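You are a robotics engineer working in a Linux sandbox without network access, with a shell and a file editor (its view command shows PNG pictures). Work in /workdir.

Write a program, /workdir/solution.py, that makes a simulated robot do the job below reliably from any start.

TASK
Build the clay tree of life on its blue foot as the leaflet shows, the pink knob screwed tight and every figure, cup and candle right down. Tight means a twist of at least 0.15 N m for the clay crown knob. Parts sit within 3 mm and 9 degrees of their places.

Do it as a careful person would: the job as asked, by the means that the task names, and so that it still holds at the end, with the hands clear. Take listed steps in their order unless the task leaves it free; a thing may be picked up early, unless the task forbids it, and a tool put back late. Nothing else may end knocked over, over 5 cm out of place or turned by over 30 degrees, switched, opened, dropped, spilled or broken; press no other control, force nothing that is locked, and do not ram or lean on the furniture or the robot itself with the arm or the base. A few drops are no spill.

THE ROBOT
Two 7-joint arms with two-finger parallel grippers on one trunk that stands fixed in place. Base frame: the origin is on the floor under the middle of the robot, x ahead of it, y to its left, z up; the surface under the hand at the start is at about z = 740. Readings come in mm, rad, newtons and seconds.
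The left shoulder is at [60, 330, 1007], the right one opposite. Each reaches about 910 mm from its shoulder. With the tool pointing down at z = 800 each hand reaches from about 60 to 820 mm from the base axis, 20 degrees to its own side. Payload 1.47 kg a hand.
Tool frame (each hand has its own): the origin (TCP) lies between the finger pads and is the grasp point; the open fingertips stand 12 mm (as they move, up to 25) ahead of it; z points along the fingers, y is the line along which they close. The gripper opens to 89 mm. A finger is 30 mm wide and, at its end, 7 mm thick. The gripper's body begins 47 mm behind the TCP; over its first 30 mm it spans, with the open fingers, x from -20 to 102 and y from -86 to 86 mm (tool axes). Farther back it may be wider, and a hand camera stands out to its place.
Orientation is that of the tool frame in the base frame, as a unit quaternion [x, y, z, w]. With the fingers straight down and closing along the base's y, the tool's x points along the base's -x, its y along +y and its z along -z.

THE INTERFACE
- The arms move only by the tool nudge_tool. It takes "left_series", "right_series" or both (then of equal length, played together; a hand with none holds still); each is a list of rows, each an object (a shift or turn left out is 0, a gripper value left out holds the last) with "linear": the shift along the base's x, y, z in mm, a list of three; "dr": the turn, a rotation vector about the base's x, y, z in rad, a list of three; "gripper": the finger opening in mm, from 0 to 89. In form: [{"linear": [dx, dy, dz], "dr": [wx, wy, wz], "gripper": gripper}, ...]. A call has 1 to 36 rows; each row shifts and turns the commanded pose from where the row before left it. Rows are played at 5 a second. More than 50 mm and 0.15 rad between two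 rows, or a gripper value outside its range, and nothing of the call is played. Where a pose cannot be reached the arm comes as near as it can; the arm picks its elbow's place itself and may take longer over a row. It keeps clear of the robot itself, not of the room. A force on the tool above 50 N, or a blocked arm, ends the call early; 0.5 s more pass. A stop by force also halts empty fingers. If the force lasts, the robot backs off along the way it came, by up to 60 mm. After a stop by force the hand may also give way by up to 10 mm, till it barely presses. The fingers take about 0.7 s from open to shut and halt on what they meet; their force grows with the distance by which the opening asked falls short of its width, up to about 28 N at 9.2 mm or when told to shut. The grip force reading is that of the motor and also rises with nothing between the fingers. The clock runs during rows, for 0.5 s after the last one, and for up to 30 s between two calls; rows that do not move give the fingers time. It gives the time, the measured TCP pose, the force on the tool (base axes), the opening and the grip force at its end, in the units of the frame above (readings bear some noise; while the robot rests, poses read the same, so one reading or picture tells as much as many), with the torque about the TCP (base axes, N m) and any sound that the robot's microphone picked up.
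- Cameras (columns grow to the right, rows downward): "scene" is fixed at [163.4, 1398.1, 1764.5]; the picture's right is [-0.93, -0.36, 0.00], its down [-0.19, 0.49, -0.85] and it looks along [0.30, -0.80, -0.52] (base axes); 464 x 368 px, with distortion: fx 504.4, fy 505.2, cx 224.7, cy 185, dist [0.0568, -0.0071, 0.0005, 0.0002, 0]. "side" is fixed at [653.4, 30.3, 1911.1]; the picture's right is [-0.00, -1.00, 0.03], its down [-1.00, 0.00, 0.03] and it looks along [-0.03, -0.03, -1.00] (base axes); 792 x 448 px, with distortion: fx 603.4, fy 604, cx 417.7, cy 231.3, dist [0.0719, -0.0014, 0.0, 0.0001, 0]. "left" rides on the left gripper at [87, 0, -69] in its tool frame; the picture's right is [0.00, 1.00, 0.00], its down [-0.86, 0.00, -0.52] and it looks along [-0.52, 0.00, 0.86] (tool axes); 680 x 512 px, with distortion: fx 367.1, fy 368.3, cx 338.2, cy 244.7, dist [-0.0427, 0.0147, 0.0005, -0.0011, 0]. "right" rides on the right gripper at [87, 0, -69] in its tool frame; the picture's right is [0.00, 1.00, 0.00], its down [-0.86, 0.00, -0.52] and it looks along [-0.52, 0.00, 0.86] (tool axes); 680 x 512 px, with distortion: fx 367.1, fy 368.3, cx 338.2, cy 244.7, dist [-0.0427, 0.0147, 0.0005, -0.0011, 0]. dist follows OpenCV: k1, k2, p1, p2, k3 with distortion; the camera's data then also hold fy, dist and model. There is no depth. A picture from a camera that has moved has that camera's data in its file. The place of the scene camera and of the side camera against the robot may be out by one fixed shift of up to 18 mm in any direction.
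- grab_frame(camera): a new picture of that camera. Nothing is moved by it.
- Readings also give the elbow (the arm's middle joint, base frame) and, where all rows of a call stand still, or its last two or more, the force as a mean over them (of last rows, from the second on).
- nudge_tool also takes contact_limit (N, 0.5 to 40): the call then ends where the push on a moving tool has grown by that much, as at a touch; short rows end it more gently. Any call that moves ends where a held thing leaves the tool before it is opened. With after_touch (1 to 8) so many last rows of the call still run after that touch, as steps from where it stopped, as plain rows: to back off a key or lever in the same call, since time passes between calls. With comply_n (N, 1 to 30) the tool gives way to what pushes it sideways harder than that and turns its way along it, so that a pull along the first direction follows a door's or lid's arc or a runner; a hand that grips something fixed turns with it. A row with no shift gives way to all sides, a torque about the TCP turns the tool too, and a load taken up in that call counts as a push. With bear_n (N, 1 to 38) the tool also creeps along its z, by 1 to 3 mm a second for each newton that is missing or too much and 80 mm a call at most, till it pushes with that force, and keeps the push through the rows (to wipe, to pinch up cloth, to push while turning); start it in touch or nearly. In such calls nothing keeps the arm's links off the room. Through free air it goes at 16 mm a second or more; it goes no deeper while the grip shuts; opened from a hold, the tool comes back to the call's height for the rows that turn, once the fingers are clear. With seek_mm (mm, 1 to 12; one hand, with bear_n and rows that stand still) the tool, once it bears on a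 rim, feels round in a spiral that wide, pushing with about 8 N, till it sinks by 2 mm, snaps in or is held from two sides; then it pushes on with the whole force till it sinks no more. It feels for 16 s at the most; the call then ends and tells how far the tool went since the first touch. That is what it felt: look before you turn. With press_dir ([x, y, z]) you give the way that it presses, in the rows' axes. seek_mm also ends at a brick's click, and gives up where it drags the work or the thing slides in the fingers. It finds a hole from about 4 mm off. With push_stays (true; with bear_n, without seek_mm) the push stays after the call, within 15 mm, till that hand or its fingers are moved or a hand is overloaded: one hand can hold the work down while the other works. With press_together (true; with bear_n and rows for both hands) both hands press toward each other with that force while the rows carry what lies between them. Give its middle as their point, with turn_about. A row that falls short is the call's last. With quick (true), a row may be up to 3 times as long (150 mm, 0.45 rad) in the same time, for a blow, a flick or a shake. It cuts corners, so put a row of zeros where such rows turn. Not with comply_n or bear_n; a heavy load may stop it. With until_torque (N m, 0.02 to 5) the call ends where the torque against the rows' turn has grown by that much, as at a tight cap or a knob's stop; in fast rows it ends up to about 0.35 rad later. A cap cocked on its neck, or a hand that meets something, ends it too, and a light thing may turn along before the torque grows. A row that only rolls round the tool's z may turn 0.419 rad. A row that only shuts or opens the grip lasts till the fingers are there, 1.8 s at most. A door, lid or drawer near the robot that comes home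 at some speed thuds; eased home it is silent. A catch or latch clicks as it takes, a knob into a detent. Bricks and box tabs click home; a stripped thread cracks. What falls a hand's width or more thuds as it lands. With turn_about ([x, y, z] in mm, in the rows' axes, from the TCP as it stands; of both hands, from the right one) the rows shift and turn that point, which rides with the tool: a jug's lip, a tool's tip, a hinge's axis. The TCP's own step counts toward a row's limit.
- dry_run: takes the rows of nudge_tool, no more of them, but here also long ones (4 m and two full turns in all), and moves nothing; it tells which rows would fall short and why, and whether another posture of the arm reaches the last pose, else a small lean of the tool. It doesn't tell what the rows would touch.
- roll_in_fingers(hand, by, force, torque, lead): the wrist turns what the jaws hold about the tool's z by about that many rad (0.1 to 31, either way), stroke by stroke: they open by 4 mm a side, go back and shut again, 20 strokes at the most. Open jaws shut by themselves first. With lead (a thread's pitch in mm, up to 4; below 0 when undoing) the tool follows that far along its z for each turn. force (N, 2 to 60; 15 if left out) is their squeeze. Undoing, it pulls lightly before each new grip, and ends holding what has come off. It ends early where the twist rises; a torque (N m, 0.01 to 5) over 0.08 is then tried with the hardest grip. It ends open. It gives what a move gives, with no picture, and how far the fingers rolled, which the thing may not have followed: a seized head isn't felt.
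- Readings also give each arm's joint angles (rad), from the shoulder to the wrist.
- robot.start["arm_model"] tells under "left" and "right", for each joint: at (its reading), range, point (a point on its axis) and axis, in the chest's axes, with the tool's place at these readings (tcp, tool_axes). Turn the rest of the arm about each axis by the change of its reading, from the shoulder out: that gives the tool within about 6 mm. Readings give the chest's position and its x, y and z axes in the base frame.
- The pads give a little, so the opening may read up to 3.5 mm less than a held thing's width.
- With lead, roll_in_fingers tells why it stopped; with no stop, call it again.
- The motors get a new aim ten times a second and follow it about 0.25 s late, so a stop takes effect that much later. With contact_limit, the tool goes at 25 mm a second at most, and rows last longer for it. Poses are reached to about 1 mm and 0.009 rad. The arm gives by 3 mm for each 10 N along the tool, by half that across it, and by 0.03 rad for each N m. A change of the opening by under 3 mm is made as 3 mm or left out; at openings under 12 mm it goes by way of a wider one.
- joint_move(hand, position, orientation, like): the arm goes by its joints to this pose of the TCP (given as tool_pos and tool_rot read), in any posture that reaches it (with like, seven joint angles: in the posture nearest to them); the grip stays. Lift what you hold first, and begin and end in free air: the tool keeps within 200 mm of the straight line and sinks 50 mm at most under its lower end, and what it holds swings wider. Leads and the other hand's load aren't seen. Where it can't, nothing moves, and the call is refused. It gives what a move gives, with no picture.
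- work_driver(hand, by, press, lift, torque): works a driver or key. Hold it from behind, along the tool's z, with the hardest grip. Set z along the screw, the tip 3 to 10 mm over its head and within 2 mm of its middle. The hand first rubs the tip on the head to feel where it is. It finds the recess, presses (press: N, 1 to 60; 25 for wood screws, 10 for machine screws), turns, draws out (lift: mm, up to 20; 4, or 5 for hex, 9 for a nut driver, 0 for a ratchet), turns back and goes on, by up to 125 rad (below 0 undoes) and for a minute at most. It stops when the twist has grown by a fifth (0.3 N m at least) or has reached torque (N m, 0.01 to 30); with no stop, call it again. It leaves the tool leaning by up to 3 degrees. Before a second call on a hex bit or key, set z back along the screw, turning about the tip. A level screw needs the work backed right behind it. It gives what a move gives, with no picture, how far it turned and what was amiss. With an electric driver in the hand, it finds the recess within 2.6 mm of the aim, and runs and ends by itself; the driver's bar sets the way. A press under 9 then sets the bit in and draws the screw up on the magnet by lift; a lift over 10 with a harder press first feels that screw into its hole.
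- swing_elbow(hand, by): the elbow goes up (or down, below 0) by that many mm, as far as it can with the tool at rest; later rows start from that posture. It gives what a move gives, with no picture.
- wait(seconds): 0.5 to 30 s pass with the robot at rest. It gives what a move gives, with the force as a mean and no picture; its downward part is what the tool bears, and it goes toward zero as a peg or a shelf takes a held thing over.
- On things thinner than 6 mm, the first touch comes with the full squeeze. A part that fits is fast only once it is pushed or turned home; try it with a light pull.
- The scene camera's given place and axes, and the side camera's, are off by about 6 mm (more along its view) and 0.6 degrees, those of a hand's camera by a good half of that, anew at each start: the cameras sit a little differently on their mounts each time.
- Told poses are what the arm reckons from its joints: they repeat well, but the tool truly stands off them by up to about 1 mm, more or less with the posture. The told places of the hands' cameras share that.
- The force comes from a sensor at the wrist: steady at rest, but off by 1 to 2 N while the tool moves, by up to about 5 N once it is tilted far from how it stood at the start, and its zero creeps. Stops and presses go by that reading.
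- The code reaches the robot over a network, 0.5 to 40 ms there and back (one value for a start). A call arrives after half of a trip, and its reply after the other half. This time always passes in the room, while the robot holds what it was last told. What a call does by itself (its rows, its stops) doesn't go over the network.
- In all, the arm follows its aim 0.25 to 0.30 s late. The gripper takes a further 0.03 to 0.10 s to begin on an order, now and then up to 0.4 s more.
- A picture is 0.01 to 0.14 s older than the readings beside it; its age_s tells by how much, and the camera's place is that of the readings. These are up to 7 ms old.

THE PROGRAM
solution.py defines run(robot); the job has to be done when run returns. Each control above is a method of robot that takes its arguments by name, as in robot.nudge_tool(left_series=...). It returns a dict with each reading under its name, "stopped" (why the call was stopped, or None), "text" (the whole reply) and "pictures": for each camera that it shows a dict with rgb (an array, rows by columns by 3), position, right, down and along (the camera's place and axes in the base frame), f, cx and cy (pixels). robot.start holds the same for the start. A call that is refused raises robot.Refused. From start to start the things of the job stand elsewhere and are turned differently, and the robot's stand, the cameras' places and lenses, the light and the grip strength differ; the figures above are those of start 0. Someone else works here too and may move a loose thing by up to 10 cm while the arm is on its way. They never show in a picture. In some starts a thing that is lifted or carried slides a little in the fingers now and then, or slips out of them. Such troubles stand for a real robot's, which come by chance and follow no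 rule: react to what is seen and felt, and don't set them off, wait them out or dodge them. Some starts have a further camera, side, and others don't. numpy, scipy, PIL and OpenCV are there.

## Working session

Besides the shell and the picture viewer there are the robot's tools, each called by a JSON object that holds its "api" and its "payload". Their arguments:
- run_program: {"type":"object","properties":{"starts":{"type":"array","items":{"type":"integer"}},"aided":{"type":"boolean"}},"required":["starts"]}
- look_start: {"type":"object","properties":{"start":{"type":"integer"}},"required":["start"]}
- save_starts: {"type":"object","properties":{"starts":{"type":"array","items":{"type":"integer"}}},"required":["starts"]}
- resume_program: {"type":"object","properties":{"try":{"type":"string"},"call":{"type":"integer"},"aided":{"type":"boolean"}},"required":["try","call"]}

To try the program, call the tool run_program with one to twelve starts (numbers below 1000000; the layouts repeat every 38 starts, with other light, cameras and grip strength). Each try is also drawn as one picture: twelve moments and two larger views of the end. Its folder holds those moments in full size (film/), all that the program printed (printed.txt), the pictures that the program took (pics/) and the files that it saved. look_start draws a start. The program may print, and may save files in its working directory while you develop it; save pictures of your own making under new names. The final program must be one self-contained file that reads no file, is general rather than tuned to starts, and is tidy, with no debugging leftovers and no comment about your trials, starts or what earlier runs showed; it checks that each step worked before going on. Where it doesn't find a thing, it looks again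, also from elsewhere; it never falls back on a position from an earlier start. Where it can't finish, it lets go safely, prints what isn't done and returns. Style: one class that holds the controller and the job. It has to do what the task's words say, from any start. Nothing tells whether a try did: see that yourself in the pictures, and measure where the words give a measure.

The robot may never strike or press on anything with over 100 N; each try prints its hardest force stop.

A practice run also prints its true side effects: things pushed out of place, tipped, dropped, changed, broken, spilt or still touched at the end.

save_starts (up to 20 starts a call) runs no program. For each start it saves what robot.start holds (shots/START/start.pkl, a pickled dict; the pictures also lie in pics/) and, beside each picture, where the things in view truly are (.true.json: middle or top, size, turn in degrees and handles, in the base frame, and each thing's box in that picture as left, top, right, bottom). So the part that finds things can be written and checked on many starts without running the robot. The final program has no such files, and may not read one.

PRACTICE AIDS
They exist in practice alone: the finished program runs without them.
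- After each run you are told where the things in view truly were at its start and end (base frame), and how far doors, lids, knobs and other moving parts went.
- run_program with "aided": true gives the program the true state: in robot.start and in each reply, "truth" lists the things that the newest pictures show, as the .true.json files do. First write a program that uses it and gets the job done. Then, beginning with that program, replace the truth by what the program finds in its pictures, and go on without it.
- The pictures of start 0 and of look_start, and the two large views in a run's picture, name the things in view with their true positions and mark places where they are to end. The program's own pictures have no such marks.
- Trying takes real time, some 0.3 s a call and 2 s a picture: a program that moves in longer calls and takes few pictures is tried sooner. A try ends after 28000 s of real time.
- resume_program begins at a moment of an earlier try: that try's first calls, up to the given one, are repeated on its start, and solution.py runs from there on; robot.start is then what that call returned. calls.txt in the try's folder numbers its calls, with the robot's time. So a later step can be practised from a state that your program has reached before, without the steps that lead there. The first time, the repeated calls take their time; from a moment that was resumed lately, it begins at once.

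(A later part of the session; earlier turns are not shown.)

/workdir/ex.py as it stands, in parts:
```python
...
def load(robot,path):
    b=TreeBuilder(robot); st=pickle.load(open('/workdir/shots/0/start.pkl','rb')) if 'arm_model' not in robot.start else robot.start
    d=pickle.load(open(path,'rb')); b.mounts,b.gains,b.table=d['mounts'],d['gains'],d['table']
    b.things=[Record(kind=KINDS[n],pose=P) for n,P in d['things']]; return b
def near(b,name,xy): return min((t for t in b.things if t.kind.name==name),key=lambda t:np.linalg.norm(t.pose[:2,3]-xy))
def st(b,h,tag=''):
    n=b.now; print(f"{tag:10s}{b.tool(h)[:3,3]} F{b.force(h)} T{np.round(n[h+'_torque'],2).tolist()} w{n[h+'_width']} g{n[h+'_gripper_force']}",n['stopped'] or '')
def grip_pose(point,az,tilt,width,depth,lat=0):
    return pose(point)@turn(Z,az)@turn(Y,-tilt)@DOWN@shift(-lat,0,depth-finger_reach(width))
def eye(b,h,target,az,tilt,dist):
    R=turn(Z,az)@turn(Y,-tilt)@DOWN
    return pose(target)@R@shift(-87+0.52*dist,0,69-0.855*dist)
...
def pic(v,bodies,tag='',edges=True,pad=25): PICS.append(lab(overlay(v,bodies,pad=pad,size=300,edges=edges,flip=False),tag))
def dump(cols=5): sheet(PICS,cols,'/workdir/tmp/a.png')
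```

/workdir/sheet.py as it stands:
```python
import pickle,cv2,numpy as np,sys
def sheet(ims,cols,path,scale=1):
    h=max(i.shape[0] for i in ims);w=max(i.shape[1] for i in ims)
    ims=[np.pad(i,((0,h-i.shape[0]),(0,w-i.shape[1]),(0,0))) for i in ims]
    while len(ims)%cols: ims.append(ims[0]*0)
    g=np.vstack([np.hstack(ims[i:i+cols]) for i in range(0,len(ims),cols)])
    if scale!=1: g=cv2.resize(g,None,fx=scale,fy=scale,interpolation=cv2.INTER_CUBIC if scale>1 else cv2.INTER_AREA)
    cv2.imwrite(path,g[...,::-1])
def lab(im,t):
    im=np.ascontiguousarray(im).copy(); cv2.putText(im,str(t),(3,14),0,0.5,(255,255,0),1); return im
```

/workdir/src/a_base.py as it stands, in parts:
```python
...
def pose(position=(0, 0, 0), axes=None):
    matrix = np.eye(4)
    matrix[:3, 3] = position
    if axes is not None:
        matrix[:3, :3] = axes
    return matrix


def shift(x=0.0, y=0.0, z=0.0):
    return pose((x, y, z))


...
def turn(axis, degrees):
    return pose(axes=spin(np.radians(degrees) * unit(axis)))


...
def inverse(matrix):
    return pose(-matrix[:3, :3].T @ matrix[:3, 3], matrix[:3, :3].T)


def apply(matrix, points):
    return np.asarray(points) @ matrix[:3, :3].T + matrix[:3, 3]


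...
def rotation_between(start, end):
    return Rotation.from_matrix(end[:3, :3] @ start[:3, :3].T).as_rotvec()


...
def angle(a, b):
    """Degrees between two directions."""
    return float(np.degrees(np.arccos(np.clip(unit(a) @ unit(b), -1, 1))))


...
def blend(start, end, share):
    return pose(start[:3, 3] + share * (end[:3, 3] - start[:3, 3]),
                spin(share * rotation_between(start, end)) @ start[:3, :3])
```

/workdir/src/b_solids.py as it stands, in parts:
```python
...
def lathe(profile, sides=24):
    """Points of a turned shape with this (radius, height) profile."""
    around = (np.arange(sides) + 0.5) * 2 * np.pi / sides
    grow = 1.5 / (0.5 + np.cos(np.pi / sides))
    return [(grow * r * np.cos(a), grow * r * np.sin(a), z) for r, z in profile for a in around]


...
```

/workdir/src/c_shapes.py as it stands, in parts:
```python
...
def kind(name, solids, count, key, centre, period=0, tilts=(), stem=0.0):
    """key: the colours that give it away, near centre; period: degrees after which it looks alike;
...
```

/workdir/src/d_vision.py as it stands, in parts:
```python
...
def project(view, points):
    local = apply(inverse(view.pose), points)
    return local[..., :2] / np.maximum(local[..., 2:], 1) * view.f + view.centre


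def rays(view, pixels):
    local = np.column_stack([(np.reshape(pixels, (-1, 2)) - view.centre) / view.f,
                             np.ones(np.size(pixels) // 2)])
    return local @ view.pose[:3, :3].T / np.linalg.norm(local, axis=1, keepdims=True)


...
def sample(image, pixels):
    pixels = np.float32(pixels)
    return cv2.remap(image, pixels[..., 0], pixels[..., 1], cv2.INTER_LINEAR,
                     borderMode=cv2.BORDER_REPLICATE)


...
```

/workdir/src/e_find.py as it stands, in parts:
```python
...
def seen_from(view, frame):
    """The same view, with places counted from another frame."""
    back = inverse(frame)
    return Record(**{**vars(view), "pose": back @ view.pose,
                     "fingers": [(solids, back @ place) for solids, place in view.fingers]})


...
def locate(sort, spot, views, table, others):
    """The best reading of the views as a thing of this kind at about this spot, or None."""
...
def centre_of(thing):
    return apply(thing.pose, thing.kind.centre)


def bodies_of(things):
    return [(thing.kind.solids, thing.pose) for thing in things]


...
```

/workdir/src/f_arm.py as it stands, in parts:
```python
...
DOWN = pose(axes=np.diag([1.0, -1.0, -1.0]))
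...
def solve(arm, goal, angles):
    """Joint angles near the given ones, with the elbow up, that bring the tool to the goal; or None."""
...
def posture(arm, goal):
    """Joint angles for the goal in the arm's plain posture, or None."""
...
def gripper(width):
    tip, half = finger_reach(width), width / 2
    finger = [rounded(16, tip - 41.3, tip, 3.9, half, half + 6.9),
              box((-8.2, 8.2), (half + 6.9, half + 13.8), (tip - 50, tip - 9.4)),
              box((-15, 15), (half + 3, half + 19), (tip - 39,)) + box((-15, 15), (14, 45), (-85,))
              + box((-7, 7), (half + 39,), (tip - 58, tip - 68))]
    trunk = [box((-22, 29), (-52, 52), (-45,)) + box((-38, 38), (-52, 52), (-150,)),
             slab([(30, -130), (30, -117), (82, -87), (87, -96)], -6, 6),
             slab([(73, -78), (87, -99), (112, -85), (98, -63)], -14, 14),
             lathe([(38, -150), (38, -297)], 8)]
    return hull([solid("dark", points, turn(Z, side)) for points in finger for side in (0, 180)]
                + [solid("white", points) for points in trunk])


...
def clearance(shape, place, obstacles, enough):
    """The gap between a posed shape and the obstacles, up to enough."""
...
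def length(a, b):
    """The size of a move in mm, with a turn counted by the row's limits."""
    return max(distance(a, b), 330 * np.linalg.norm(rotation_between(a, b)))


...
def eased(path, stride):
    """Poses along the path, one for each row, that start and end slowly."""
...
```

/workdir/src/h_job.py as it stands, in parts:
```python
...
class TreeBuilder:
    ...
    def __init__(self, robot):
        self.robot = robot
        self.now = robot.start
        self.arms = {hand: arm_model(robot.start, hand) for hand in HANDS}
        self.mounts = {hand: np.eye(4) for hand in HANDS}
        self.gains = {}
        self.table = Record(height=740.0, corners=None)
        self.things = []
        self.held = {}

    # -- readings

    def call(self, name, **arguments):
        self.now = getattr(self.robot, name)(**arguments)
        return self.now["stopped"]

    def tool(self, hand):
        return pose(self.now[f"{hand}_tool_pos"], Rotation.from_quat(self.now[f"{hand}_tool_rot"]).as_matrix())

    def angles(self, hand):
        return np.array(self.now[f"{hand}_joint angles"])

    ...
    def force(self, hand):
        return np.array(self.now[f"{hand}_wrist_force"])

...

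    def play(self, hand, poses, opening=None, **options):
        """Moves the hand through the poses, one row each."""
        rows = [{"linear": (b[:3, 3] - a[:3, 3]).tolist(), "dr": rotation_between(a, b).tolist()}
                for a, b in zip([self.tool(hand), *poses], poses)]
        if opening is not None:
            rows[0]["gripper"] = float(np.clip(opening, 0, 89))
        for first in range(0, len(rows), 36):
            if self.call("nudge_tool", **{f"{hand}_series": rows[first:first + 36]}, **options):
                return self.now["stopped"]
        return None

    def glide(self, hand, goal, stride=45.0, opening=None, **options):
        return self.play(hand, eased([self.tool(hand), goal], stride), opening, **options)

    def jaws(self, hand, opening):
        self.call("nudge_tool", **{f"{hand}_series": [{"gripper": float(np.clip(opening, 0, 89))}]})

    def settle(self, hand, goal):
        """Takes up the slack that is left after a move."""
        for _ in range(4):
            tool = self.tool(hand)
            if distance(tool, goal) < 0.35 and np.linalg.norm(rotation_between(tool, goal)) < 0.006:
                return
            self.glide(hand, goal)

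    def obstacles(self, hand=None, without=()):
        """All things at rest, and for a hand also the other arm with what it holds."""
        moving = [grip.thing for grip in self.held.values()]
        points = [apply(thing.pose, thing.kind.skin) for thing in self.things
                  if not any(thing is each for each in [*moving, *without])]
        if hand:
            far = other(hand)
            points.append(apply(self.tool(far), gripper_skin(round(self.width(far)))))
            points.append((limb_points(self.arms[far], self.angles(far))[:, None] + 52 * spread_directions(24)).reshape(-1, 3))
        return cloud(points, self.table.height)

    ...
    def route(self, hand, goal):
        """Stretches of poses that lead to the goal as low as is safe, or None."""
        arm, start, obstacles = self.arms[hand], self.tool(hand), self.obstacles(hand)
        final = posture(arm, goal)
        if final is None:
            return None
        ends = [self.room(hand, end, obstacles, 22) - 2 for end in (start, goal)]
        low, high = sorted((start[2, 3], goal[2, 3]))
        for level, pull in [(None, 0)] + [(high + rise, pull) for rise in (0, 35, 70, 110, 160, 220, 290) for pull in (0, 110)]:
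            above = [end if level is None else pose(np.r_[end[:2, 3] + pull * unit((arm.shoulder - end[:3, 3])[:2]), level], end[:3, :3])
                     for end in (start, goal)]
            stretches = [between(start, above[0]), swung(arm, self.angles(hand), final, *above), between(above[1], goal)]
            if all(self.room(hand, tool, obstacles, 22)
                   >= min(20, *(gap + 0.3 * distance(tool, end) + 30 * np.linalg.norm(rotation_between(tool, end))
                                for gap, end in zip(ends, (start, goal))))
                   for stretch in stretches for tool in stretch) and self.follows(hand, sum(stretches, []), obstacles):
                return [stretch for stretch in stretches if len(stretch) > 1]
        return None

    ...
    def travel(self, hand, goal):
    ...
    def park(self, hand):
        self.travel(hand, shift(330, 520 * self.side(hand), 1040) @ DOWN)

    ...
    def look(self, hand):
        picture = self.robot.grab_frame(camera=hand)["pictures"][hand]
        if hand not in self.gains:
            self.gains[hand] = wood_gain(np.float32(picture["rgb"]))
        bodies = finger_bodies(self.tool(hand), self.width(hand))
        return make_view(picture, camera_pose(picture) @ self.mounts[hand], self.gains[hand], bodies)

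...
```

```bash
cd /workdir && python3 - <<'EOF'
from ex import *
P=pickle.load(open('runs/007_start0/wall.pkl','rb'))
def tri(a,b):
    A=0;B=0
    for v,p in zip(P,(a,b)):
        d=rays(v,p)[0]; M=np.eye(3)-np.outer(d,d); A=A+M; B=B+M@v.pose[:3,3]
    return np.linalg.solve(A,B)
print(tri((441,91),(532,141)),tri((40,91),(149,139)),'bracket top back',tri((441,12),(538,67)),'board',tri((533,271),(608,308)))
for px in((340,54),(340,67),(600,60)):
    d=rays(P[1],px)[0];o=P[1].pose[:3,3]; print(px,[(o+d*(x-o[0])/d[0]) for x in (900,950,1140)])
EOF
cat > solution.py <<'EOF'
import sys; sys.path.insert(0,'/workdir')
from ex import *
def run(robot):
    b=load(robot,'/workdir/runs/007_start0/state.pkl'); h='right'
    foot=near(b,'foot',(650,-100)); m=near(b,'marigold',(541,-92))
    vs=[]
    for az in (-20,80):
        b.travel(h,eye(b,h,centre_of(m),az,0,190)); vs.append(b.look(h))
    t=locate(m.kind,centre_of(m),vs,b.table,[x for x in b.things if x is not m]); print(t.pose[:3,3],m.pose[:3,3],t.edges,t.colour); m.pose=t.pose
    f=fit(foot.kind,foot.pose,vs,(3,3,.3,.05,.05,2)); print(f.pose[:3,3],foot.pose[:3,3],f.edges); foot.pose=f.pose
    pic(vs[0],bodies_of([m]));pic(vs[1],bodies_of([m,foot]))
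    G=grip_pose(apply(m.pose,(0,0,14)),0,0,34,10)
    b.travel(h,shift(z=45)@G); b.jaws(h,46); st(b,h,'pre'); print(G[:3,3])
    b.glide(h,G,contact_limit=5); st(b,h,'down'); b.settle(h,G); st(b,h,'settle')
    b.jaws(h,0); st(b,h,'shut'); part=inverse(b.tool(h))@m.pose
    b.glide(h,shift(z=60)@G); st(b,h,'lift')
    v=b.look(h); T=b.tool(h); f=fit(m.kind,part,[seen_from(v,T)],(2,.5,2,2,8,15)); print('in hand',f.pose[:3,3]-part[:3,3],np.degrees(rotation_between(part,f.pose)),f.edges,f.colour); pic(v,[(m.kind.solids,T@f.pose)])
    b.held[h]=Record(thing=m,part=part)
    sock=min((apply(foot.pose,(x,y,35)) for x in(-39,39) for y in(-39,39)),key=lambda p:p[0]+p[1])
    goal=grip_pose(sock+(0,0,14),-45,0,34,10)@turn(Z,180)
    b.travel(h,shift(z=35)@goal); v=b.look(h); pic(v,bodies_of([foot])); print('goal',goal[:3,3])
    for dx in (0,1,2,3):
        g=shift(dx,0,0)@goal; b.glide(h,shift(z=18)@g); b.settle(h,shift(z=18)@g); st(b,h,f'dx{dx}')
        for z in (13,11,9,6,3,1,-1,-2.5):
            b.glide(h,shift(z=z)@g); st(b,h,f'  z{z}')
            if b.force(h)[2]>12: break
        pic(b.look(h),[(m.kind.solids,b.tool(h)@part)],dx)
        b.glide(h,shift(z=6)@g); st(b,h,'  pull')
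    dump()
EOF
```

```text
[1155.8 -504.3 1196.9] [1153.2  295.1 1195.9] bracket top back [1168.5 -493.8 1336.3] board [1125.  -746.8  815.5]
(340, 54) [array([ 900. , -101.9, 1330. ]), array([ 950. , -101.9, 1335.2]), array([1140. , -102. , 1354.8])]
(340, 67) [array([ 900. , -102. , 1314.7]), array([ 950. , -102.1, 1318.4]), array([1140. , -102.2, 1332.6])]
(600, 60) [array([ 900. , -442.9, 1324.7]), array([ 950. , -474.7, 1329.4]), array([1140. , -595.2, 1347.1])]
```

{"api": "resume_program", "payload": {"try": "runs/007_start0", "call": 35}}

```text
start 0: the program ran to its end; ended at 147 s after 71 calls; force stops 1, the hardest at 50 N; side effects: tree flower1 is still touched; picture: runs/008_start0/film.png
truly, at the start (base frame, mm): short trunk bead middle [469.0, -371.0, 751.0], turned 129.0 degrees; wide clay bough middle [458.0, -130.0, 765.0], turned -101.0 degrees; tall trunk bead middle [450.0, -448.0, 762.0], turned -148.0 degrees; narrow clay bough middle [507.0, 252.0, 764.0], turned -96.0 degrees; clay marigold middle [770.0, 72.0, 759.0], turned 63.0 degrees; clay candle cup middle [749.0, -212.0, 754.0], turned 79.0 degrees; long candle middle [764.0, -271.0, 783.0], turned -116.0 degrees; clay marigold middle [541.0, -92.0, 759.0], turned 0.0 degrees; clay candle cup middle [675.0, -289.0, 767.0], turned -116.0 degrees; long candle middle [739.0, -321.0, 783.0], turned -116.0 degrees; clay marigold middle [463.0, 159.0, 751.0], turned -104.0 degrees; clay candle cup middle [650.0, -339.0, 767.0], turned -116.0 degrees; short candle middle [715.0, -371.0, 773.0], turned -116.0 degrees; clay marigold middle [595.0, 345.0, 759.0], turned -107.0 degrees; clay candle cup middle [625.0, -389.0, 767.0], turned -116.0 degrees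; short candle middle [690.0, -421.0, 773.0], turned -116.0 degrees
truly, at the end (base frame, mm): short trunk bead middle [469.0, -371.0, 751.0], turned 129.0 degrees; wide clay bough middle [458.0, -130.0, 765.0], turned -101.0 degrees; tall trunk bead middle [450.0, -448.0, 762.0], turned -148.0 degrees; narrow clay bough middle [507.0, 252.0, 764.0], turned -96.0 degrees; clay marigold middle [770.0, 72.0, 759.0], turned 63.0 degrees; clay candle cup middle [749.0, -212.0, 754.0], turned 79.0 degrees; long candle middle [764.0, -271.0, 783.0], turned -116.0 degrees; clay marigold middle [614.0, -138.0, 789.0], turned 127.0 degrees; clay candle cup middle [675.0, -289.0, 767.0], turned -116.0 degrees; long candle middle [739.0, -321.0, 783.0], turned -116.0 degrees; clay marigold middle [463.0, 159.0, 751.0], turned -104.0 degrees; clay candle cup middle [650.0, -339.0, 767.0], turned -116.0 degrees; short candle middle [715.0, -371.0, 773.0], turned -116.0 degrees; clay marigold middle [595.0, 345.0, 759.0], turned -107.0 degrees; clay candle cup middle [625.0, -389.0, 767.0], turned -116.0 degrees; short candle middle [690.0, -421.0, 773.0], turned -116.0 degrees
.4 -138.7  821.7] F[ 0.   0.  -0.2] T[-0.01, 0.0, -0.02] w31.6 g27.8 
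  z13     [ 611.2 -138.4  817.2] F[ 0.2 -0.3 -0.3] T[0.05, 0.01, 0.0] w31.6 g28.7 
  z11     [ 612.  -139.   814.7] F[-2.1 -0.3  1. ] T[0.09, -0.1, 0.1] w31.3 g28.1 
  z9      [ 611.4 -139.1  812.3] F[ 0.2 -0.1 -0.2] T[0.01, 0.03, 0.0] w31.3 g28.4 
  z6      [ 611.9 -137.9  810. ] F[ 0.3  0.1 -0.1] T[-0.01, 0.03, -0.01] w31.3 g27.3 
  z3      [ 612.  -139.   806.5] F[ 0.2 -0.1 -0.2] T[0.02, 0.02, -0.01] w31.3 g27.9 
  z1      [ 610.5 -138.4  805.4] F[0.2 0.  0. ] T[0.02, 0.03, 0.0] w31.3 g27.7 
  z-1     [ 612.3 -138.7  802.3] F[-0.2 -0.1 -0.2] T[0.02, 0.0, 0.0] w31.3 g28.0 
  z-2.5   [ 611.2 -138.9  801.2] F[-0.1 -0.2 -0.1] T[0.02, 0.0, -0.01] w31.3 g28.1 
  pull    [ 611.7 -138.8  809.9] F[0.2 0.  0.2] T[0.02, 0.03, -0.02] w31.3 g28.5 
dx2       [ 612.9 -138.6  821.9] F[-3.6 -0.1  0.4] T[0.04, -0.16, 0.17] w31.3 g27.8 
  z13     [ 613.3 -139.3  816.5] F[ 0.5 -0.1  0.1] T[0.03, 0.07, -0.01] w31.3 g27.9 
  z11     [ 612.1 -138.2  814.1] F[ 0.1 -0.4  0.1] T[0.05, 0.03, -0.01] w31.3 g28.2 
  z9      [ 612.8 -139.4  813.7] F[-0.3 -0.1 -0.1] T[0.0, -0.04, 0.0] w31.3 g28.2 
  z6      [ 612.2 -138.1  809.7] F[ 0.  -0.6 -0.1] T[0.1, -0.01, -0.01] w31.3 g27.7 
  z3      [ 612.5 -139.3  806.4] F[-0.1 -0.2 -0.5] T[0.02, 0.0, -0.01] w31.3 g28.0 
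  z1      [ 612.5 -138.6  805.1] F[ 0.2 -0.2 -0.2] T[0.02, 0.04, 0.0] w31.3 g28.0 
  z-1     [ 612.6 -138.9  802.8] F[ 0.1  0.  -0.3] T[0.01, 0.02, 0.0] w31.3 g27.9 
  z-2.5   [ 613.1 -138.7  801.8] F[ 0.1 -0.2 -0.2] T[0.02, 0.02, -0.02] w31.3 g27.9 
  pull    [ 613.  -138.8  809.3] F[ 0.1 -0.1 -0.5] T[0.02, 0.02, -0.01] w31.3 g27.6 
dx3       [ 613.5 -138.7  822. ] F[-0.3  0.1 -0.5] T[-0.01, 0.0, 0.01] w31.3 g28.0 
  z13     [ 613.5 -138.3  816.9] F[ 0.  -0.2 -0.3] T[0.04, 0.01, -0.01] w31.3 g27.9 
  z11     [ 613.3 -138.3  814.4] F[-1.  -0.3 -0.1] T[0.04, -0.03, 0.04] w31.3 g28.2 
  z9      [ 613.9 -139.6  812.6] F[ 0.1  0.  -0.2] T[0.01, 0.02, 0.01] w31.3 g27.9 
  z6      [ 613.5 -138.5  810.2] F[ 0.3 -0.2 -0.2] T[0.02, 0.03, 0.0] w31.3 g28.2 
  z3      [ 613.1 -137.9  806.8] F[ 0.2 -0.1  0. ] T[0.02, 0.04, 0.01] w31.3 g28.2 
  z1      [ 613.9 -139.2  805. ] F[ 0.1 -0.2 -0.2] T[0.04, 0.01, -0.01] w31.3 g28.1 
  z-1     [ 613.5 -139.4  802.6] F[ 0.  -0.4 -0.6] T[0.07, 0.03, 0.0] w31.3 g27.6 
  z-2.5   [ 613.9 -138.   801.3] F[ 0.2  0.  -0.5] T[0.0, 0.03, -0.01] w31.3 g28.2 
  pull    [ 614.2 -138.1  810.1] F[ 0.2 -0.1 -0.2] T[0.0, 0.03, 0.0] w31.3 g27.6
```

```bash
cd /workdir && head -24 runs/008_start0/printed.txt
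```

```text
[541.  -91.8 752.8] [541.2 -91.9 752.8] 0.8728070175438597 0.753729828431511
[649.8 -99.8 740.5] [650.3 -99.7 739.8] 0.7173252279635258
pre       [540.5 -91.9 826.7] F[-0.1 -0.1  0.1] T[0.03, 0.01, -0.01] w45.6 g0.0 
[541.  -91.8 781.2]
down      [541.5 -92.  815.9] F[ 0.1 -0.2 -0.1] T[0.04, 0.01, -0.01] w45.6 g0.2 stopped in row 2 (right hand): the force on the tool changed by as much as was asked; the commanded pose now lies on the row's line, as far along as the tool got
settle    [541.2 -93.1 780.7] F[-0.1 -0.3 -0.2] T[0.04, 0.0, -0.01] w45.6 g0.0 
shut      [540.9 -92.6 780.9] F[-1.  -0.6  0.3] T[0.08, -0.1, -0.05] w31.6 g27.9 
lift      [540.5 -91.8 841.2] F[ 0.1 -0.2 -0.6] T[0.03, 0.03, -0.01] w31.6 g28.4 
in hand [-0.2  0.4 -0.1] [ 0.5 -0.   0.5] 0.6049382716049383 -0.20861811773014455
goal [ 610.6 -138.7  803.8]
dx0       [ 611.3 -138.8  821.4] F[-1.6 -0.5  0.2] T[0.06, -0.07, 0.05] w31.6 g28.3 
  z13     [ 610.5 -138.9  816.9] F[ 0.1  0.  -0.3] T[0.0, 0.0, 0.0] w31.6 g28.0 
  z11     [ 610.8 -137.6  814.9] F[-0.2  0.  -0.4] T[-0.01, -0.02, 0.0] w31.6 g27.9 
  z9      [ 610.3 -139.5  813. ] F[0.2 0.1 0. ] T[-0.01, 0.03, 0.0] w31.6 g27.4 
  z6      [ 610.3 -138.7  809.9] F[ 0.1 -0.1 -0.1] T[0.02, 0.01, -0.01] w31.6 g28.0 
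  z3      [ 611.2 -138.1  806.6] F[ 0.1 -0.2 -0.1] T[0.05, 0.01, -0.01] w31.6 g27.6 
  z1      [ 610.6 -139.6  805.2] F[ 0.1 -0.2 -0.2] T[0.03, 0.04, -0.02] w31.6 g27.4 
  z-1     [ 610.2 -138.4  802. ] F[ 0.6 -0.4 -0.4] T[0.05, 0.07, -0.01] w31.6 g28.0 
  z-2.5   [ 611.4 -138.1  802.2] F[ 0.1  0.  -0.2] T[0.01, 0.01, -0.01] w31.6 g28.0 
  pull    [ 610.7 -139.5  809.3] F[ 0.2  0.1 -0.3] T[-0.01, 0.04, -0.01] w31.6 g27.6 
dx1       [ 611.4 -138.7  821.7] F[ 0.   0.  -0.2] T[-0.01, 0.0, -0.02] w31.6 g27.8 
  z13     [ 611.2 -138.4  817.2] F[ 0.2 -0.3 -0.3] T[0.05, 0.01, 0.0] w31.6 g28.7 
  z11     [ 612.  -139.   814.7] F[-2.1 -0.3  1. ] T[0.09, -0.1, 0.1] w31.3 g28.1 
  z9      [ 611.4 -139.1  812.3] F[ 0.2 -0.1 -0.2] T[0.01, 0.03, 0.0] w31.3 g28.4 
```

View /workdir/tmp/a.png

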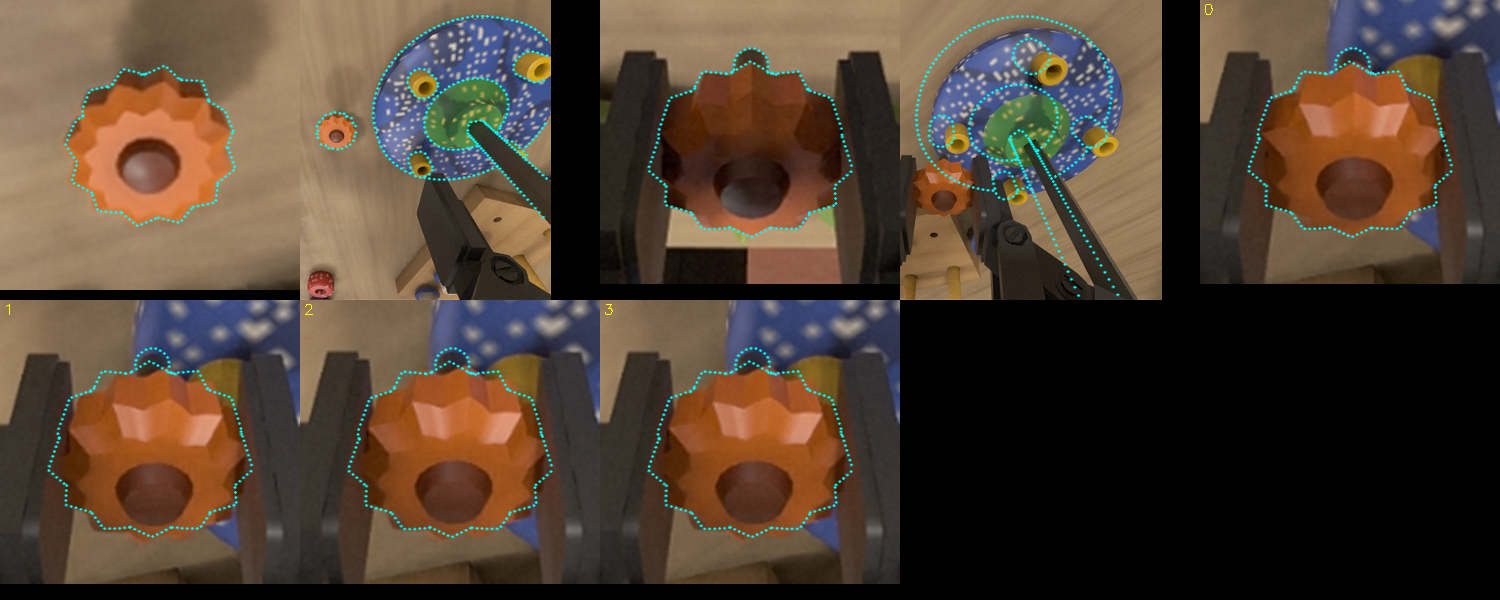

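```bash
cd /workdir
cat > solution.py <<'EOF'
import sys; sys.path.insert(0,'/workdir')
from ex import *
def run(robot):
    b=load(robot,'/workdir/runs/007_start0/state.pkl'); h='right'
    b.travel(h,shift(600,-250,950)@DOWN); L=[]
    cmd=np.zeros(3); rng=np.random.default_rng(0)
    def go(d,tag,n=1,**k):
        nonlocal cmd
        cmd=cmd+d; b.call('nudge_tool',right_series=[{'linear':list(map(float,np.array(d)/n))}]*n,**k)
        L.append((tag,cmd.copy(),b.tool(h),b.angles(h),b.force(h)))
    go([0,0,0],'0')
    for d in [0.25]*12+[-0.25]*12: go([0,d,0],'y')
    for d in [0.25]*12+[-0.25]*12: go([d,0,0],'x')
    for d in [-1]*12+[1]*12: go([0,0,d],'z')
    for i in range(12): go(rng.normal(0,8,3)-cmd,'r')
    for i in range(12): go(rng.normal(0,8,3)-cmd,'s',6)
    for i in range(3):
        b.call('wait',seconds=1); L.append(('w',cmd.copy(),b.tool(h),b.angles(h),b.force(h)))
    pickle.dump(L,open('/workdir/tmp/servo.pkl','wb'))
EOF
```

```text
(no output)
```

{"api": "resume_program", "payload": {"try": "runs/007_start0", "call": 35}}

```text
start 0: the program ran to its end; ended at 171 s after 101 calls; force stops 0; side effects: none; picture: runs/009_start0/film.png
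truly, at the start (base frame, mm): short trunk bead middle [469.0, -371.0, 751.0], turned 129.0 degrees; wide clay bough middle [458.0, -130.0, 765.0], turned -101.0 degrees; tall trunk bead middle [450.0, -448.0, 762.0], turned -148.0 degrees; narrow clay bough middle [507.0, 252.0, 764.0], turned -96.0 degrees; clay marigold middle [770.0, 72.0, 759.0], turned 63.0 degrees; clay candle cup middle [749.0, -212.0, 754.0], turned 79.0 degrees; long candle middle [764.0, -271.0, 783.0], turned -116.0 degrees; clay marigold middle [541.0, -92.0, 759.0], turned 0.0 degrees; clay candle cup middle [675.0, -289.0, 767.0], turned -116.0 degrees; long candle middle [739.0, -321.0, 783.0], turned -116.0 degrees; clay marigold middle [463.0, 159.0, 751.0], turned -104.0 degrees; clay candle cup middle [650.0, -339.0, 767.0], turned -116.0 degrees; short candle middle [715.0, -371.0, 773.0], turned -116.0 degrees; clay marigold middle [595.0, 345.0, 759.0], turned -107.0 degrees; clay candle cup middle [625.0, -389.0, 767.0], turned -116.0 degrees; short candle middle [690.0, -421.0, 773.0], turned -116.0 degrees
truly, at the end (base frame, mm): short trunk bead middle [469.0, -371.0, 751.0], turned 129.0 degrees; wide clay bough middle [458.0, -130.0, 765.0], turned -101.0 degrees; tall trunk bead middle [450.0, -448.0, 762.0], turned -148.0 degrees; narrow clay bough middle [507.0, 252.0, 764.0], turned -96.0 degrees; clay marigold middle [770.0, 72.0, 759.0], turned 63.0 degrees; clay candle cup middle [749.0, -212.0, 754.0], turned 79.0 degrees; long candle middle [764.0, -271.0, 783.0], turned -116.0 degrees; clay marigold middle [541.0, -92.0, 759.0], turned 0.0 degrees; clay candle cup middle [675.0, -289.0, 767.0], turned -116.0 degrees; long candle middle [739.0, -321.0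, 783.0], turned -116.0 degrees; clay marigold middle [463.0, 159.0, 751.0], turned -104.0 degrees; clay candle cup middle [650.0, -339.0, 767.0], turned -116.0 degrees; short candle middle [715.0, -371.0, 773.0], turned -116.0 degrees; clay marigold middle [595.0, 345.0, 759.0], turned -107.0 degrees; clay candle cup middle [625.0, -389.0, 767.0], turned -116.0 degrees; short candle middle [690.0, -421.0, 773.0], turned -116.0 degrees
```

```bash
cd /workdir && python3 - <<'EOF'
from ex import *
L=pickle.load(open('tmp/servo.pkl','rb'))
E=np.array([T[:3,3]-c for _,c,T,_,_ in L]); E-=E.mean(0); R=np.array([np.degrees(rotation_between(DOWN,T)) for _,c,T,_,_ in L]);R-=R.mean(0)
P=np.array([T[:3,3] for _,c,T,_,_ in L]);P-=P[0]
tags=np.array([l[0] for l in L])
print('y',P[tags=='y'].T); print('x',P[tags=='x'].T); print('z',E[tags=='z'].T); print('w',E[-4:].T)
np.set_printoptions(precision=2)
for t in 'xyzrs': print(t,E[tags==t].mean(0),E[tags==t].std(0),R[tags==t].std(0),np.array([l[4] for l in L])[tags==t].std(0))
print((1000*(np.array([l[3] for l in L])-L[0][3])[tags=='y']).T.round().astype(int))
EOF
```

```text
y [[ 0.   0.  -0.4 -0.5 -0.5 -0.5 -0.5 -0.5  0.3  0.3  0.3  0.3  0.3  0.3  0.3  0.3  0.6  0.7  0.6 -0.3 -0.3  0.   0.  -0.1]
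 [ 0.   0.   1.   0.9  0.9  0.9  0.9  0.9  2.3  2.3  2.3  2.3  2.3  2.3  2.3  2.3  1.2  1.3  1.3  0.8  0.8  0.   0.   0. ]
 [ 0.   0.  -0.3 -0.3 -0.4 -0.3 -0.3 -0.3 -0.2 -0.1 -0.1 -0.2 -0.2 -0.1 -0.2 -0.1 -0.2 -0.3 -0.3 -0.1 -0.2 -0.2 -0.2 -0.2]]
x [[-0.1  0.   0.   0.8  0.8  0.8  0.8  2.4  2.3  2.3  2.3  2.3  2.3  2.3  2.3  2.3  1.   1.1  1.1  1.1  0.7  0.8 -0.1 -0.1]
 [ 0.   0.   0.1  0.7  0.7  0.7  0.7 -0.1 -0.1  0.   0.   0.   0.   0.   0.   0.  -0.3 -0.4 -0.4 -0.4  0.5  0.4  0.2  0.2]
 [-0.2 -0.2 -0.2  0.   0.   0.   0.  -0.2 -0.2 -0.2 -0.2 -0.2 -0.2 -0.2 -0.2 -0.2 -0.4 -0.3 -0.3 -0.3 -0.4 -0.3 -0.1 -0.2]]
z [[ 0.1  0.1 -0.1 -0.2  0.1 -0.  -0.  -0.   0.1  0.1 -0.  -0.  -0.1  0.1 -0.   0.1  0.1  0.1 -0.   0.1  0.2  0.2  0.2  0.2]
 [ 0.4  0.3  0.3  0.3  0.1  0.4  0.3  0.2  0.3  0.2  0.1  0.2  0.1  0.1  0.1  0.2  0.2  0.2  0.3  0.1  0.2  0.3  0.3  0.1]
 [-0.2 -0.4 -0.4  0.6 -0.2 -0.5 -0.1 -0.3 -0.3 -0.7 -0.4  0.5 -0.5 -0.4 -0.2 -0.2 -0.1  0.   0.2  0.2  0.4  0.3  0.4  0.3]]
w [[ 0.3  0.5  0.5  0.5]
 [-0.8 -0.8 -0.8 -0.8]
 [ 0.1  0.1  0.1  0.1]]
x [-0.21  0.2  -0.06] [0.35 0.34 0.11] [0. 0. 0.] [0.07 0.1  0.06]
y [ 0.09 -0.19 -0.06] [0.38 0.34 0.1 ] [0. 0. 0.] [0.08 0.13 0.11]
z [ 0.02  0.21 -0.05] [0.1  0.1  0.35] [0. 0. 0.] [0.08 0.11 0.13]
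r [-0.01  0.13 -0.  ] [0.31 0.42 0.37] [0.04 0.05 0.07] [0.08 0.14 0.09]
s [ 0.09 -0.38  0.32] [0.28 0.45 0.33] [0.03 0.04 0.03] [0.17 0.1  0.1 ]
[[ 0  0  2  2  2  2  2  2  2  2  2  2  2  2  2  2 -1  0  0  2  2 -1  0  0]
 [ 0  0  0  0  0  0  0  0  1  1  1  1  1  1  1  1  3  3  3 -2 -2  0  0  0]
 [ 0  0  0  0  0  0  0  0  2  2  2  2  2  2  2  2  2  2  2  0  0  0  0  0]
 [-2 -2  0  0  0  0  0  0 -4 -4 -4 -4 -4 -4 -4 -4 -6 -6 -6  0  0  0  0  0]
 [ 0  0  0  0  0  0  0  0  2  2  2  2  2  2  2  2  2  2  2  0  0  0  0  0]
 [ 0  0  0  0  0  0  0  0  2  2  2  2  2  2  2  2  2  2  2  0  0  0  0  0]
 [ 0  0  2  2  2  2  2  2  4  4  4  4  4  4  4  4  2  2  2  2  2  0  0  0]]
```

```bash
cd /workdir && python3 - <<'EOF'
s=open('src/h_job.py').read()
s=s.replace('''        self.held = {}

''','''        self.held = {}
        self.aims = {hand: Record(pose=self.tool(hand), count=1) for hand in HANDS}

''',1)
a=s.index('    def play('); b=s.index('    def obstacles')
s=s[:a]+'''    def play(self, hand, poses, opening=None, **options):
        """Moves the hand through the poses, one row each, and keeps track of the commanded pose."""
        aim = self.aims[hand]
        rows = [{"linear": (b[:3, 3] - a[:3, 3]).tolist(), "dr": rotation_between(a, b).tolist()}
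                for a, b in zip([aim.pose, *poses], poses)]
        if opening is not None:
            rows[0]["gripper"] = float(np.clip(opening, 0, 89))
        for first in range(0, len(rows), 36):
            if self.call("nudge_tool", **{f"{hand}_series": rows[first:first + 36]}, **options):
                break
        if self.now["stopped"] or "bear_n" in options or "comply_n" in options:
            self.reset_aim(hand)
        elif np.linalg.norm(self.force(hand)) < 3:
            aim.count = min(aim.count + 1, 6) if length(poses[-1], self.tool(hand)) < 3 else 1
            aim.pose = blend(poses[-1], self.tool(hand), 1 / aim.count)
        else:
            aim.pose = poses[-1]
        return self.now["stopped"]

    def reset_aim(self, hand):
        self.aims[hand] = Record(pose=self.tool(hand), count=1)

    def glide(self, hand, goal, stride=45.0, opening=None, **options):
        return self.play(hand, eased([self.aims[hand].pose, goal], stride), opening, **options)

    def jaws(self, hand, opening):
        self.call("nudge_tool", **{f"{hand}_series": [{"gripper": float(np.clip(opening, 0, 89))}]})

'''+s[b:]
s=s.replace("arm, start, obstacles = self.arms[hand], self.tool(hand), self.obstacles(hand)","arm, start, obstacles = self.arms[hand], self.aims[hand].pose, self.obstacles(hand)")
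open('src/h_job.py','w').write(s)
EOF
cat >> ex.py <<'EOF'
def relook(b,h,m,azs,tilt=0,dist=190):
    vs=[]
    for az in azs:
        b.travel(h,eye(b,h,centre_of(m),az,tilt,dist)); vs.append(b.look(h))
    t=locate(m.kind,centre_of(m),vs,b.table,[x for x in b.things if x is not m]); print('relook',m.kind.name,t.pose[:3,3],t.pose[:3,3]-m.pose[:3,3],round(angle(t.pose[:3,2],Z)),round(t.edges,2),round(t.colour,2)); m.pose=t.pose
    return vs
def safe(b,h,G,w,without=()):
    ob=b.obstacles(h,without); c=min(clearance(gripper(round(w)),shift(z=z)@G,ob,20) for z in (0,10,20,35,50)); print('clear',round(c,1),posture(b.arms[h],G) is not None); assert c>0.5
def take(b,h,m,G,w,lift=60):
    safe(b,h,G,w+10); b.travel(h,shift(z=45)@G); b.jaws(h,w+10); b.glide(h,G,15); st(b,h,'down')
    b.jaws(h,0); st(b,h,'shut'); part=inverse(b.tool(h))@m.pose; part[1,3]-=apply(part,m.kind.centre*[0,0,1])[1]*0
    b.glide(h,shift(z=lift)@G,20); st(b,h,'lift'); b.held[h]=Record(thing=m,part=part); return part
EOF
cat > solution.py <<'EOF'
import sys; sys.path.insert(0,'/workdir')
from ex import *
def run(robot):
    b=load(robot,'/workdir/runs/007_start0/state.pkl'); h='right'
    foot=near(b,'foot',(650,-100)); m=near(b,'marigold',(541,-92))
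    vs=relook(b,h,m,(-20,80))
    f=fit(foot.kind,foot.pose,vs,(3,3,.3,.05,.05,2)); foot.pose=f.pose
    part=take(b,h,m,grip_pose(apply(m.pose,(0,0,14)),-90,0,34,10),34)
    sock=min((apply(foot.pose,(x,y,35)) for x in(-39,39) for y in(-39,39)),key=lambda p:p[0]+p[1])
    goal=grip_pose(sock+(0,0,14),-135,0,34,10); safe(b,h,goal,44)
    b.travel(h,shift(z=35)@goal); v=b.look(h); pic(v,bodies_of([foot])); print('goal',goal[:3,3])
    for dx in (0,1.2,2.4,3.6):
        g=shift(dx,0,0)@goal; b.glide(h,shift(z=18)@g); print('dx',dx)
        for z in (13,11,8,4,1,-1,-2.5):
            b.glide(h,shift(z=z)@g); st(b,h,f'  z{z}')
            if b.force(h)[2]>10: break
        pic(b.look(h),[(m.kind.solids,b.tool(h)@part)],dx)
        b.glide(h,shift(z=6)@g); st(b,h,'  pull');b.glide(h,shift(z=18)@g)
    dump()
EOF
```

```text
(no output)
```

{"api": "resume_program", "payload": {"try": "runs/007_start0", "call": 35}}

```text
start 0: the program ran to its end; ended at 130 s after 48 calls; force stops 0; side effects: tree flower1 is still touched; picture: runs/010_start0/film.png
truly, at the start (base frame, mm): short trunk bead middle [469.0, -371.0, 751.0], turned 129.0 degrees; wide clay bough middle [458.0, -130.0, 765.0], turned -101.0 degrees; tall trunk bead middle [450.0, -448.0, 762.0], turned -148.0 degrees; narrow clay bough middle [507.0, 252.0, 764.0], turned -96.0 degrees; clay marigold middle [770.0, 72.0, 759.0], turned 63.0 degrees; clay candle cup middle [749.0, -212.0, 754.0], turned 79.0 degrees; long candle middle [764.0, -271.0, 783.0], turned -116.0 degrees; clay marigold middle [541.0, -92.0, 759.0], turned 0.0 degrees; clay candle cup middle [675.0, -289.0, 767.0], turned -116.0 degrees; long candle middle [739.0, -321.0, 783.0], turned -116.0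 degrees; clay marigold middle [463.0, 159.0, 751.0], turned -104.0 degrees; clay candle cup middle [650.0, -339.0, 767.0], turned -116.0 degrees; short candle middle [715.0, -371.0, 773.0], turned -116.0 degrees; clay marigold middle [595.0, 345.0, 759.0], turned -107.0 degrees; clay candle cup middle [625.0, -389.0, 767.0], turned -116.0 degrees; short candle middle [690.0, -421.0, 773.0], turned -116.0 degrees
truly, at the end (base frame, mm): short trunk bead middle [469.0, -371.0, 751.0], turned 129.0 degrees; wide clay bough middle [458.0, -130.0, 765.0], turned -101.0 degrees; tall trunk bead middle [450.0, -448.0, 762.0], turned -148.0 degrees; narrow clay bough middle [507.0, 252.0, 764.0], turned -96.0 degrees; clay marigold middle [770.0, 72.0, 759.0], turned 63.0 degrees; clay candle cup middle [749.0, -212.0, 754.0], turned 79.0 degrees; long candle middle [764.0, -271.0, 783.0], turned -116.0 degrees; clay marigold middle [614.0, -139.0, 799.0], turned -45.0 degrees; clay candle cup middle [675.0, -289.0, 767.0], turned -116.0 degrees; long candle middle [739.0, -321.0, 783.0], turned -116.0 degrees; clay marigold middle [463.0, 159.0, 751.0], turned -104.0 degrees; clay candle cup middle [650.0, -339.0, 767.0], turned -116.0 degrees; short candle middle [715.0, -371.0, 773.0], turned -116.0 degrees; clay marigold middle [595.0, 345.0, 759.0], turned -107.0 degrees; clay candle cup middle [625.0, -389.0, 767.0], turned -116.0 degrees; short candle middle [690.0, -421.0, 773.0], turned -116.0 degrees
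relook marigold [541.  -91.7 752.8] [-0.2  0.2  0. ] 0 0.9 0.75
clear 4.7 True
down      [541.9 -90.8 781.4] F[-0.2 -0.2  0.2] T[0.03, -0.02, -0.01] w43.5 g0.1 
shut      [541.8 -90.8 781.4] F[ 0.  -0.2  0.4] T[0.02, 0.0, 0.0] w31.6 g28.3 
lift      [541.3 -91.4 841.9] F[ 0.5 -0.4  0. ] T[0.06, 0.08, -0.01] w31.6 g27.7 
clear 13.2 True
goal [ 610.9 -138.5  803.7]
dx 0
  z13     [ 612.2 -138.2  819.4] F[ 0.  -0.2  3.8] T[0.18, -0.16, 0.0] w31.6 g27.9 
  z11     [ 612.8 -138.   819.4] F[-0.3 -0.4  5.3] T[0.27, -0.22, 0.01] w31.6 g27.8 
  z8      [ 613.5 -137.5  818.8] F[-3.  -0.3 10.1] T[0.39, -0.59, 0.07] w31.6 g27.9 
  pull    [ 614.  -137.1  818.4] F[-1.7 -0.8 11.2] T[0.5, -0.54, 0.05] w31.6 g27.9 
dx 1.2
  z13     [ 613.3 -137.3  819.7] F[-1.2 -0.6  3.3] T[0.19, -0.23, 0.03] w31.6 g27.8 
  z11     [ 614.  -137.3  819.3] F[1.3 0.3 4.4] T[0.17, -0.05, -0.01] w31.6 g27.9 
  z8      [ 614.5 -136.8  818.9] F[-2.9 -0.6  8.8] T[0.35, -0.53, 0.06] w31.6 g28.0 
  z4      [ 615.8 -136.6  818.2] F[-4.6  0.3 14.1] T[0.48, -0.88, 0.1] w31.6 g28.3 
  pull    [ 615.2 -136.9  818.6] F[-2.7 -0.4 10.9] T[0.44, -0.58, 0.13] w31.6 g27.4 
dx 2.4
  z13     [ 614.1 -137.8  819.9] F[-1.5 -0.3  4.3] T[0.2, -0.28, 0.03] w31.6 g27.9 
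  z11     [ 614.9 -137.4  819.3] F[-0.4 -0.6  5.9] T[0.32, -0.24, 0.02] w31.6 g27.6 
  z8      [ 615.4 -137.1  819. ] F[-1.5 -1.4  9.5] T[0.46, -0.41, 0.04] w31.6 g27.6 
  z4      [ 616.6 -136.7  818.4] F[-4.8 -0.6 14.7] T[0.54, -0.86, 0.11] w31.6 g27.7 
  pull    [ 616.5 -136.9  818.5] F[-5.7 -0.9 13.1] T[0.57, -0.91, 0.16] w31.6 g28.3 
dx 3.6
  z13     [ 615.4 -138.1  819.8] F[-0.1  0.1  4.2] T[0.17, -0.13, -0.01] w31.6 g27.8 
  z11     [ 616.2 -137.5  819.2] F[-1.6 -0.4  6.8] T[0.27, -0.35, 0.01] w31.6 g27.8 
  z8      [ 616.6 -137.2  818.9] F[-3.9 -1.6  9.6] T[0.5, -0.59, 0.07] w31.6 g28.4 
  z4      [ 617.9 -136.4  818.2] F[-4.4 -1.6 14.1] T[0.64, -0.79, 0.09] w31.6 g27.5 
  pull    [ 617.9 -136.6  818.4] F[-3.5 -1.2 12.5] T[0.55, -0.66, 0.08] w31.6 g28.0
```

```bash
cd /workdir && head -22 $(ls -d runs/* | tail -1)/printed.txt
```

```text
relook marigold [541.  -91.7 752.8] [-0.2  0.2  0. ] 0 0.9 0.75
clear 4.7 True
down      [541.9 -90.8 781.4] F[-0.2 -0.2  0.2] T[0.03, -0.02, -0.01] w43.5 g0.1 
shut      [541.8 -90.8 781.4] F[ 0.  -0.2  0.4] T[0.02, 0.0, 0.0] w31.6 g28.3 
lift      [541.3 -91.4 841.9] F[ 0.5 -0.4  0. ] T[0.06, 0.08, -0.01] w31.6 g27.7 
clear 13.2 True
goal [ 610.9 -138.5  803.7]
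dx 0
  z13     [ 612.2 -138.2  819.4] F[ 0.  -0.2  3.8] T[0.18, -0.16, 0.0] w31.6 g27.9 
  z11     [ 612.8 -138.   819.4] F[-0.3 -0.4  5.3] T[0.27, -0.22, 0.01] w31.6 g27.8 
  z8      [ 613.5 -137.5  818.8] F[-3.  -0.3 10.1] T[0.39, -0.59, 0.07] w31.6 g27.9 
  pull    [ 614.  -137.1  818.4] F[-1.7 -0.8 11.2] T[0.5, -0.54, 0.05] w31.6 g27.9 
dx 1.2
  z13     [ 613.3 -137.3  819.7] F[-1.2 -0.6  3.3] T[0.19, -0.23, 0.03] w31.6 g27.8 
  z11     [ 614.  -137.3  819.3] F[1.3 0.3 4.4] T[0.17, -0.05, -0.01] w31.6 g27.9 
  z8      [ 614.5 -136.8  818.9] F[-2.9 -0.6  8.8] T[0.35, -0.53, 0.06] w31.6 g28.0 
  z4      [ 615.8 -136.6  818.2] F[-4.6  0.3 14.1] T[0.48, -0.88, 0.1] w31.6 g28.3 
  pull    [ 615.2 -136.9  818.6] F[-2.7 -0.4 10.9] T[0.44, -0.58, 0.13] w31.6 g27.4 
dx 2.4
  z13     [ 614.1 -137.8  819.9] F[-1.5 -0.3  4.3] T[0.2, -0.28, 0.03] w31.6 g27.9 
  z11     [ 614.9 -137.4  819.3] F[-0.4 -0.6  5.9] T[0.32, -0.24, 0.02] w31.6 g27.6 
  z8      [ 615.4 -137.1  819. ] F[-1.5 -1.4  9.5] T[0.46, -0.41, 0.04] w31.6 g27.6 
```

```bash
cd /workdir && python3 - <<'EOF'
from lib import *
S=pickle.load(open('runs/005_start0/shots.pkl','rb'))
ims=[np.uint8(255*(S[i]['rgb']/255)**0.6)[::-1,::-1][60:420,170:510] for i in (4,22)]
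ims=[cv2.resize(i,None,fx=1.8,fy=1.8) for i in ims]
f=sorted(glob.glob('runs/010_start0/film/*'))[-1]; im=cv2.imread(f)[...,::-1]; print(im.shape)
h,w=im.shape[:2]; ims.append(cv2.resize(im[int(h*.1):int(h*.6),int(w*.35):int(w*.75)],(612,612),interpolation=cv2.INTER_CUBIC))
sheet(ims,3,'tmp/a.png',0.85)
EOF
```

```text
(400, 640, 3)
```

View /workdir/tmp/a.png

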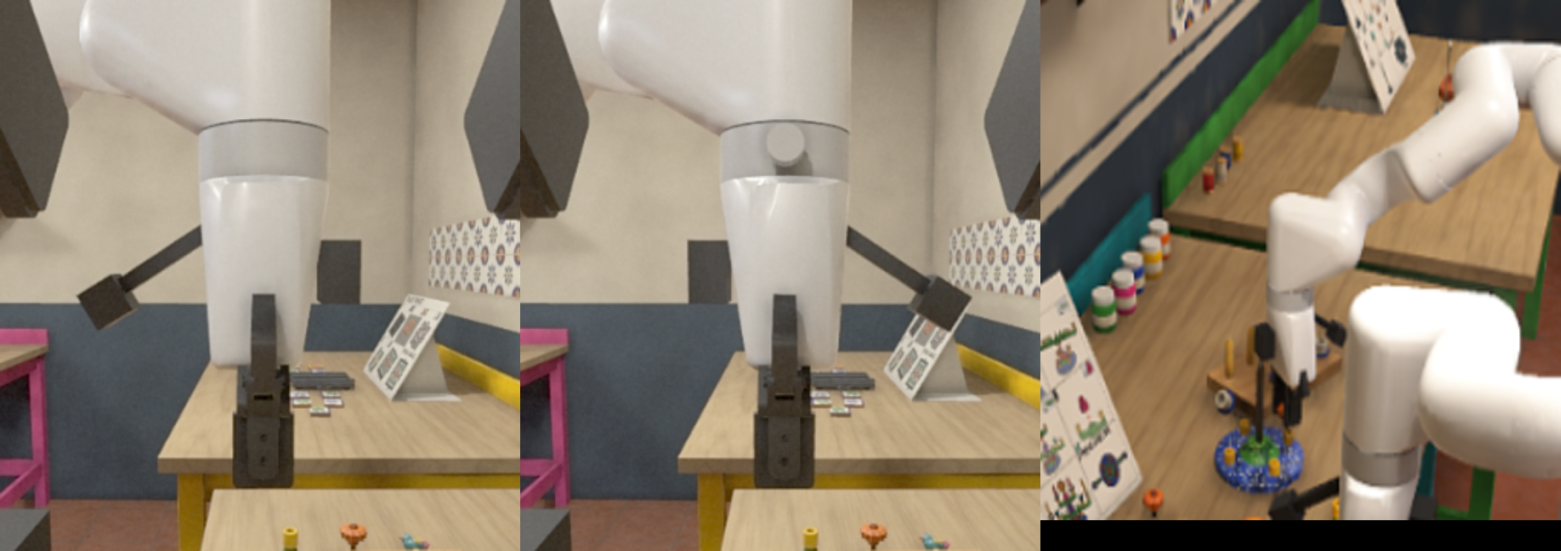

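```bash
cd /workdir && python3 - <<'EOF'
s=open('src/f_arm.py').read()
s=s.replace("""             lathe([(38, -150), (38, -297)], 8)]""","""             box((-58, -25), (-22, 22), (-119, -80)), box((-10, 10), (-54, 54), (-174, -154)),
             lathe([(38, -150), (38, -297)], 8)]""")
open('src/f_arm.py','w').write(s)
s=open('solution.py').read()
s=s.replace("grip_pose(sock+(0,0,14),-135,0,34,10)","grip_pose(sock+(0,0,14),-135,-20,34,10)").replace("grip_pose(apply(m.pose,(0,0,14)),-90,0,34,10)","grip_pose(apply(m.pose,(0,0,14)),-170,-20,34,10)")
s=s.replace("    foot=near(","""    b.travel('right',shift(400,-130,1000)@turn(Z,-90)@DOWN); b.travel('left',eye(b,'left',(400,-130,1100),-90,110,300)); v=b.look('left'); T=b.tool('right')
    U,Zs=np.meshgrid(np.arange(-75,75,.5),np.arange(-190,-40,.5)); im=np.uint8(np.clip(sample(v.rgb,project(v,apply(T,np.dstack([U*0-57,U,Zs])))),0,255))
    for u in range(0,300,20): im[:6,u+10]=255; im[u,:6]=255
    PICS.append(im); b.park('left')
    foot=near(""")
open('solution.py','w').write(s)
EOF
```

```text
(no output)
```

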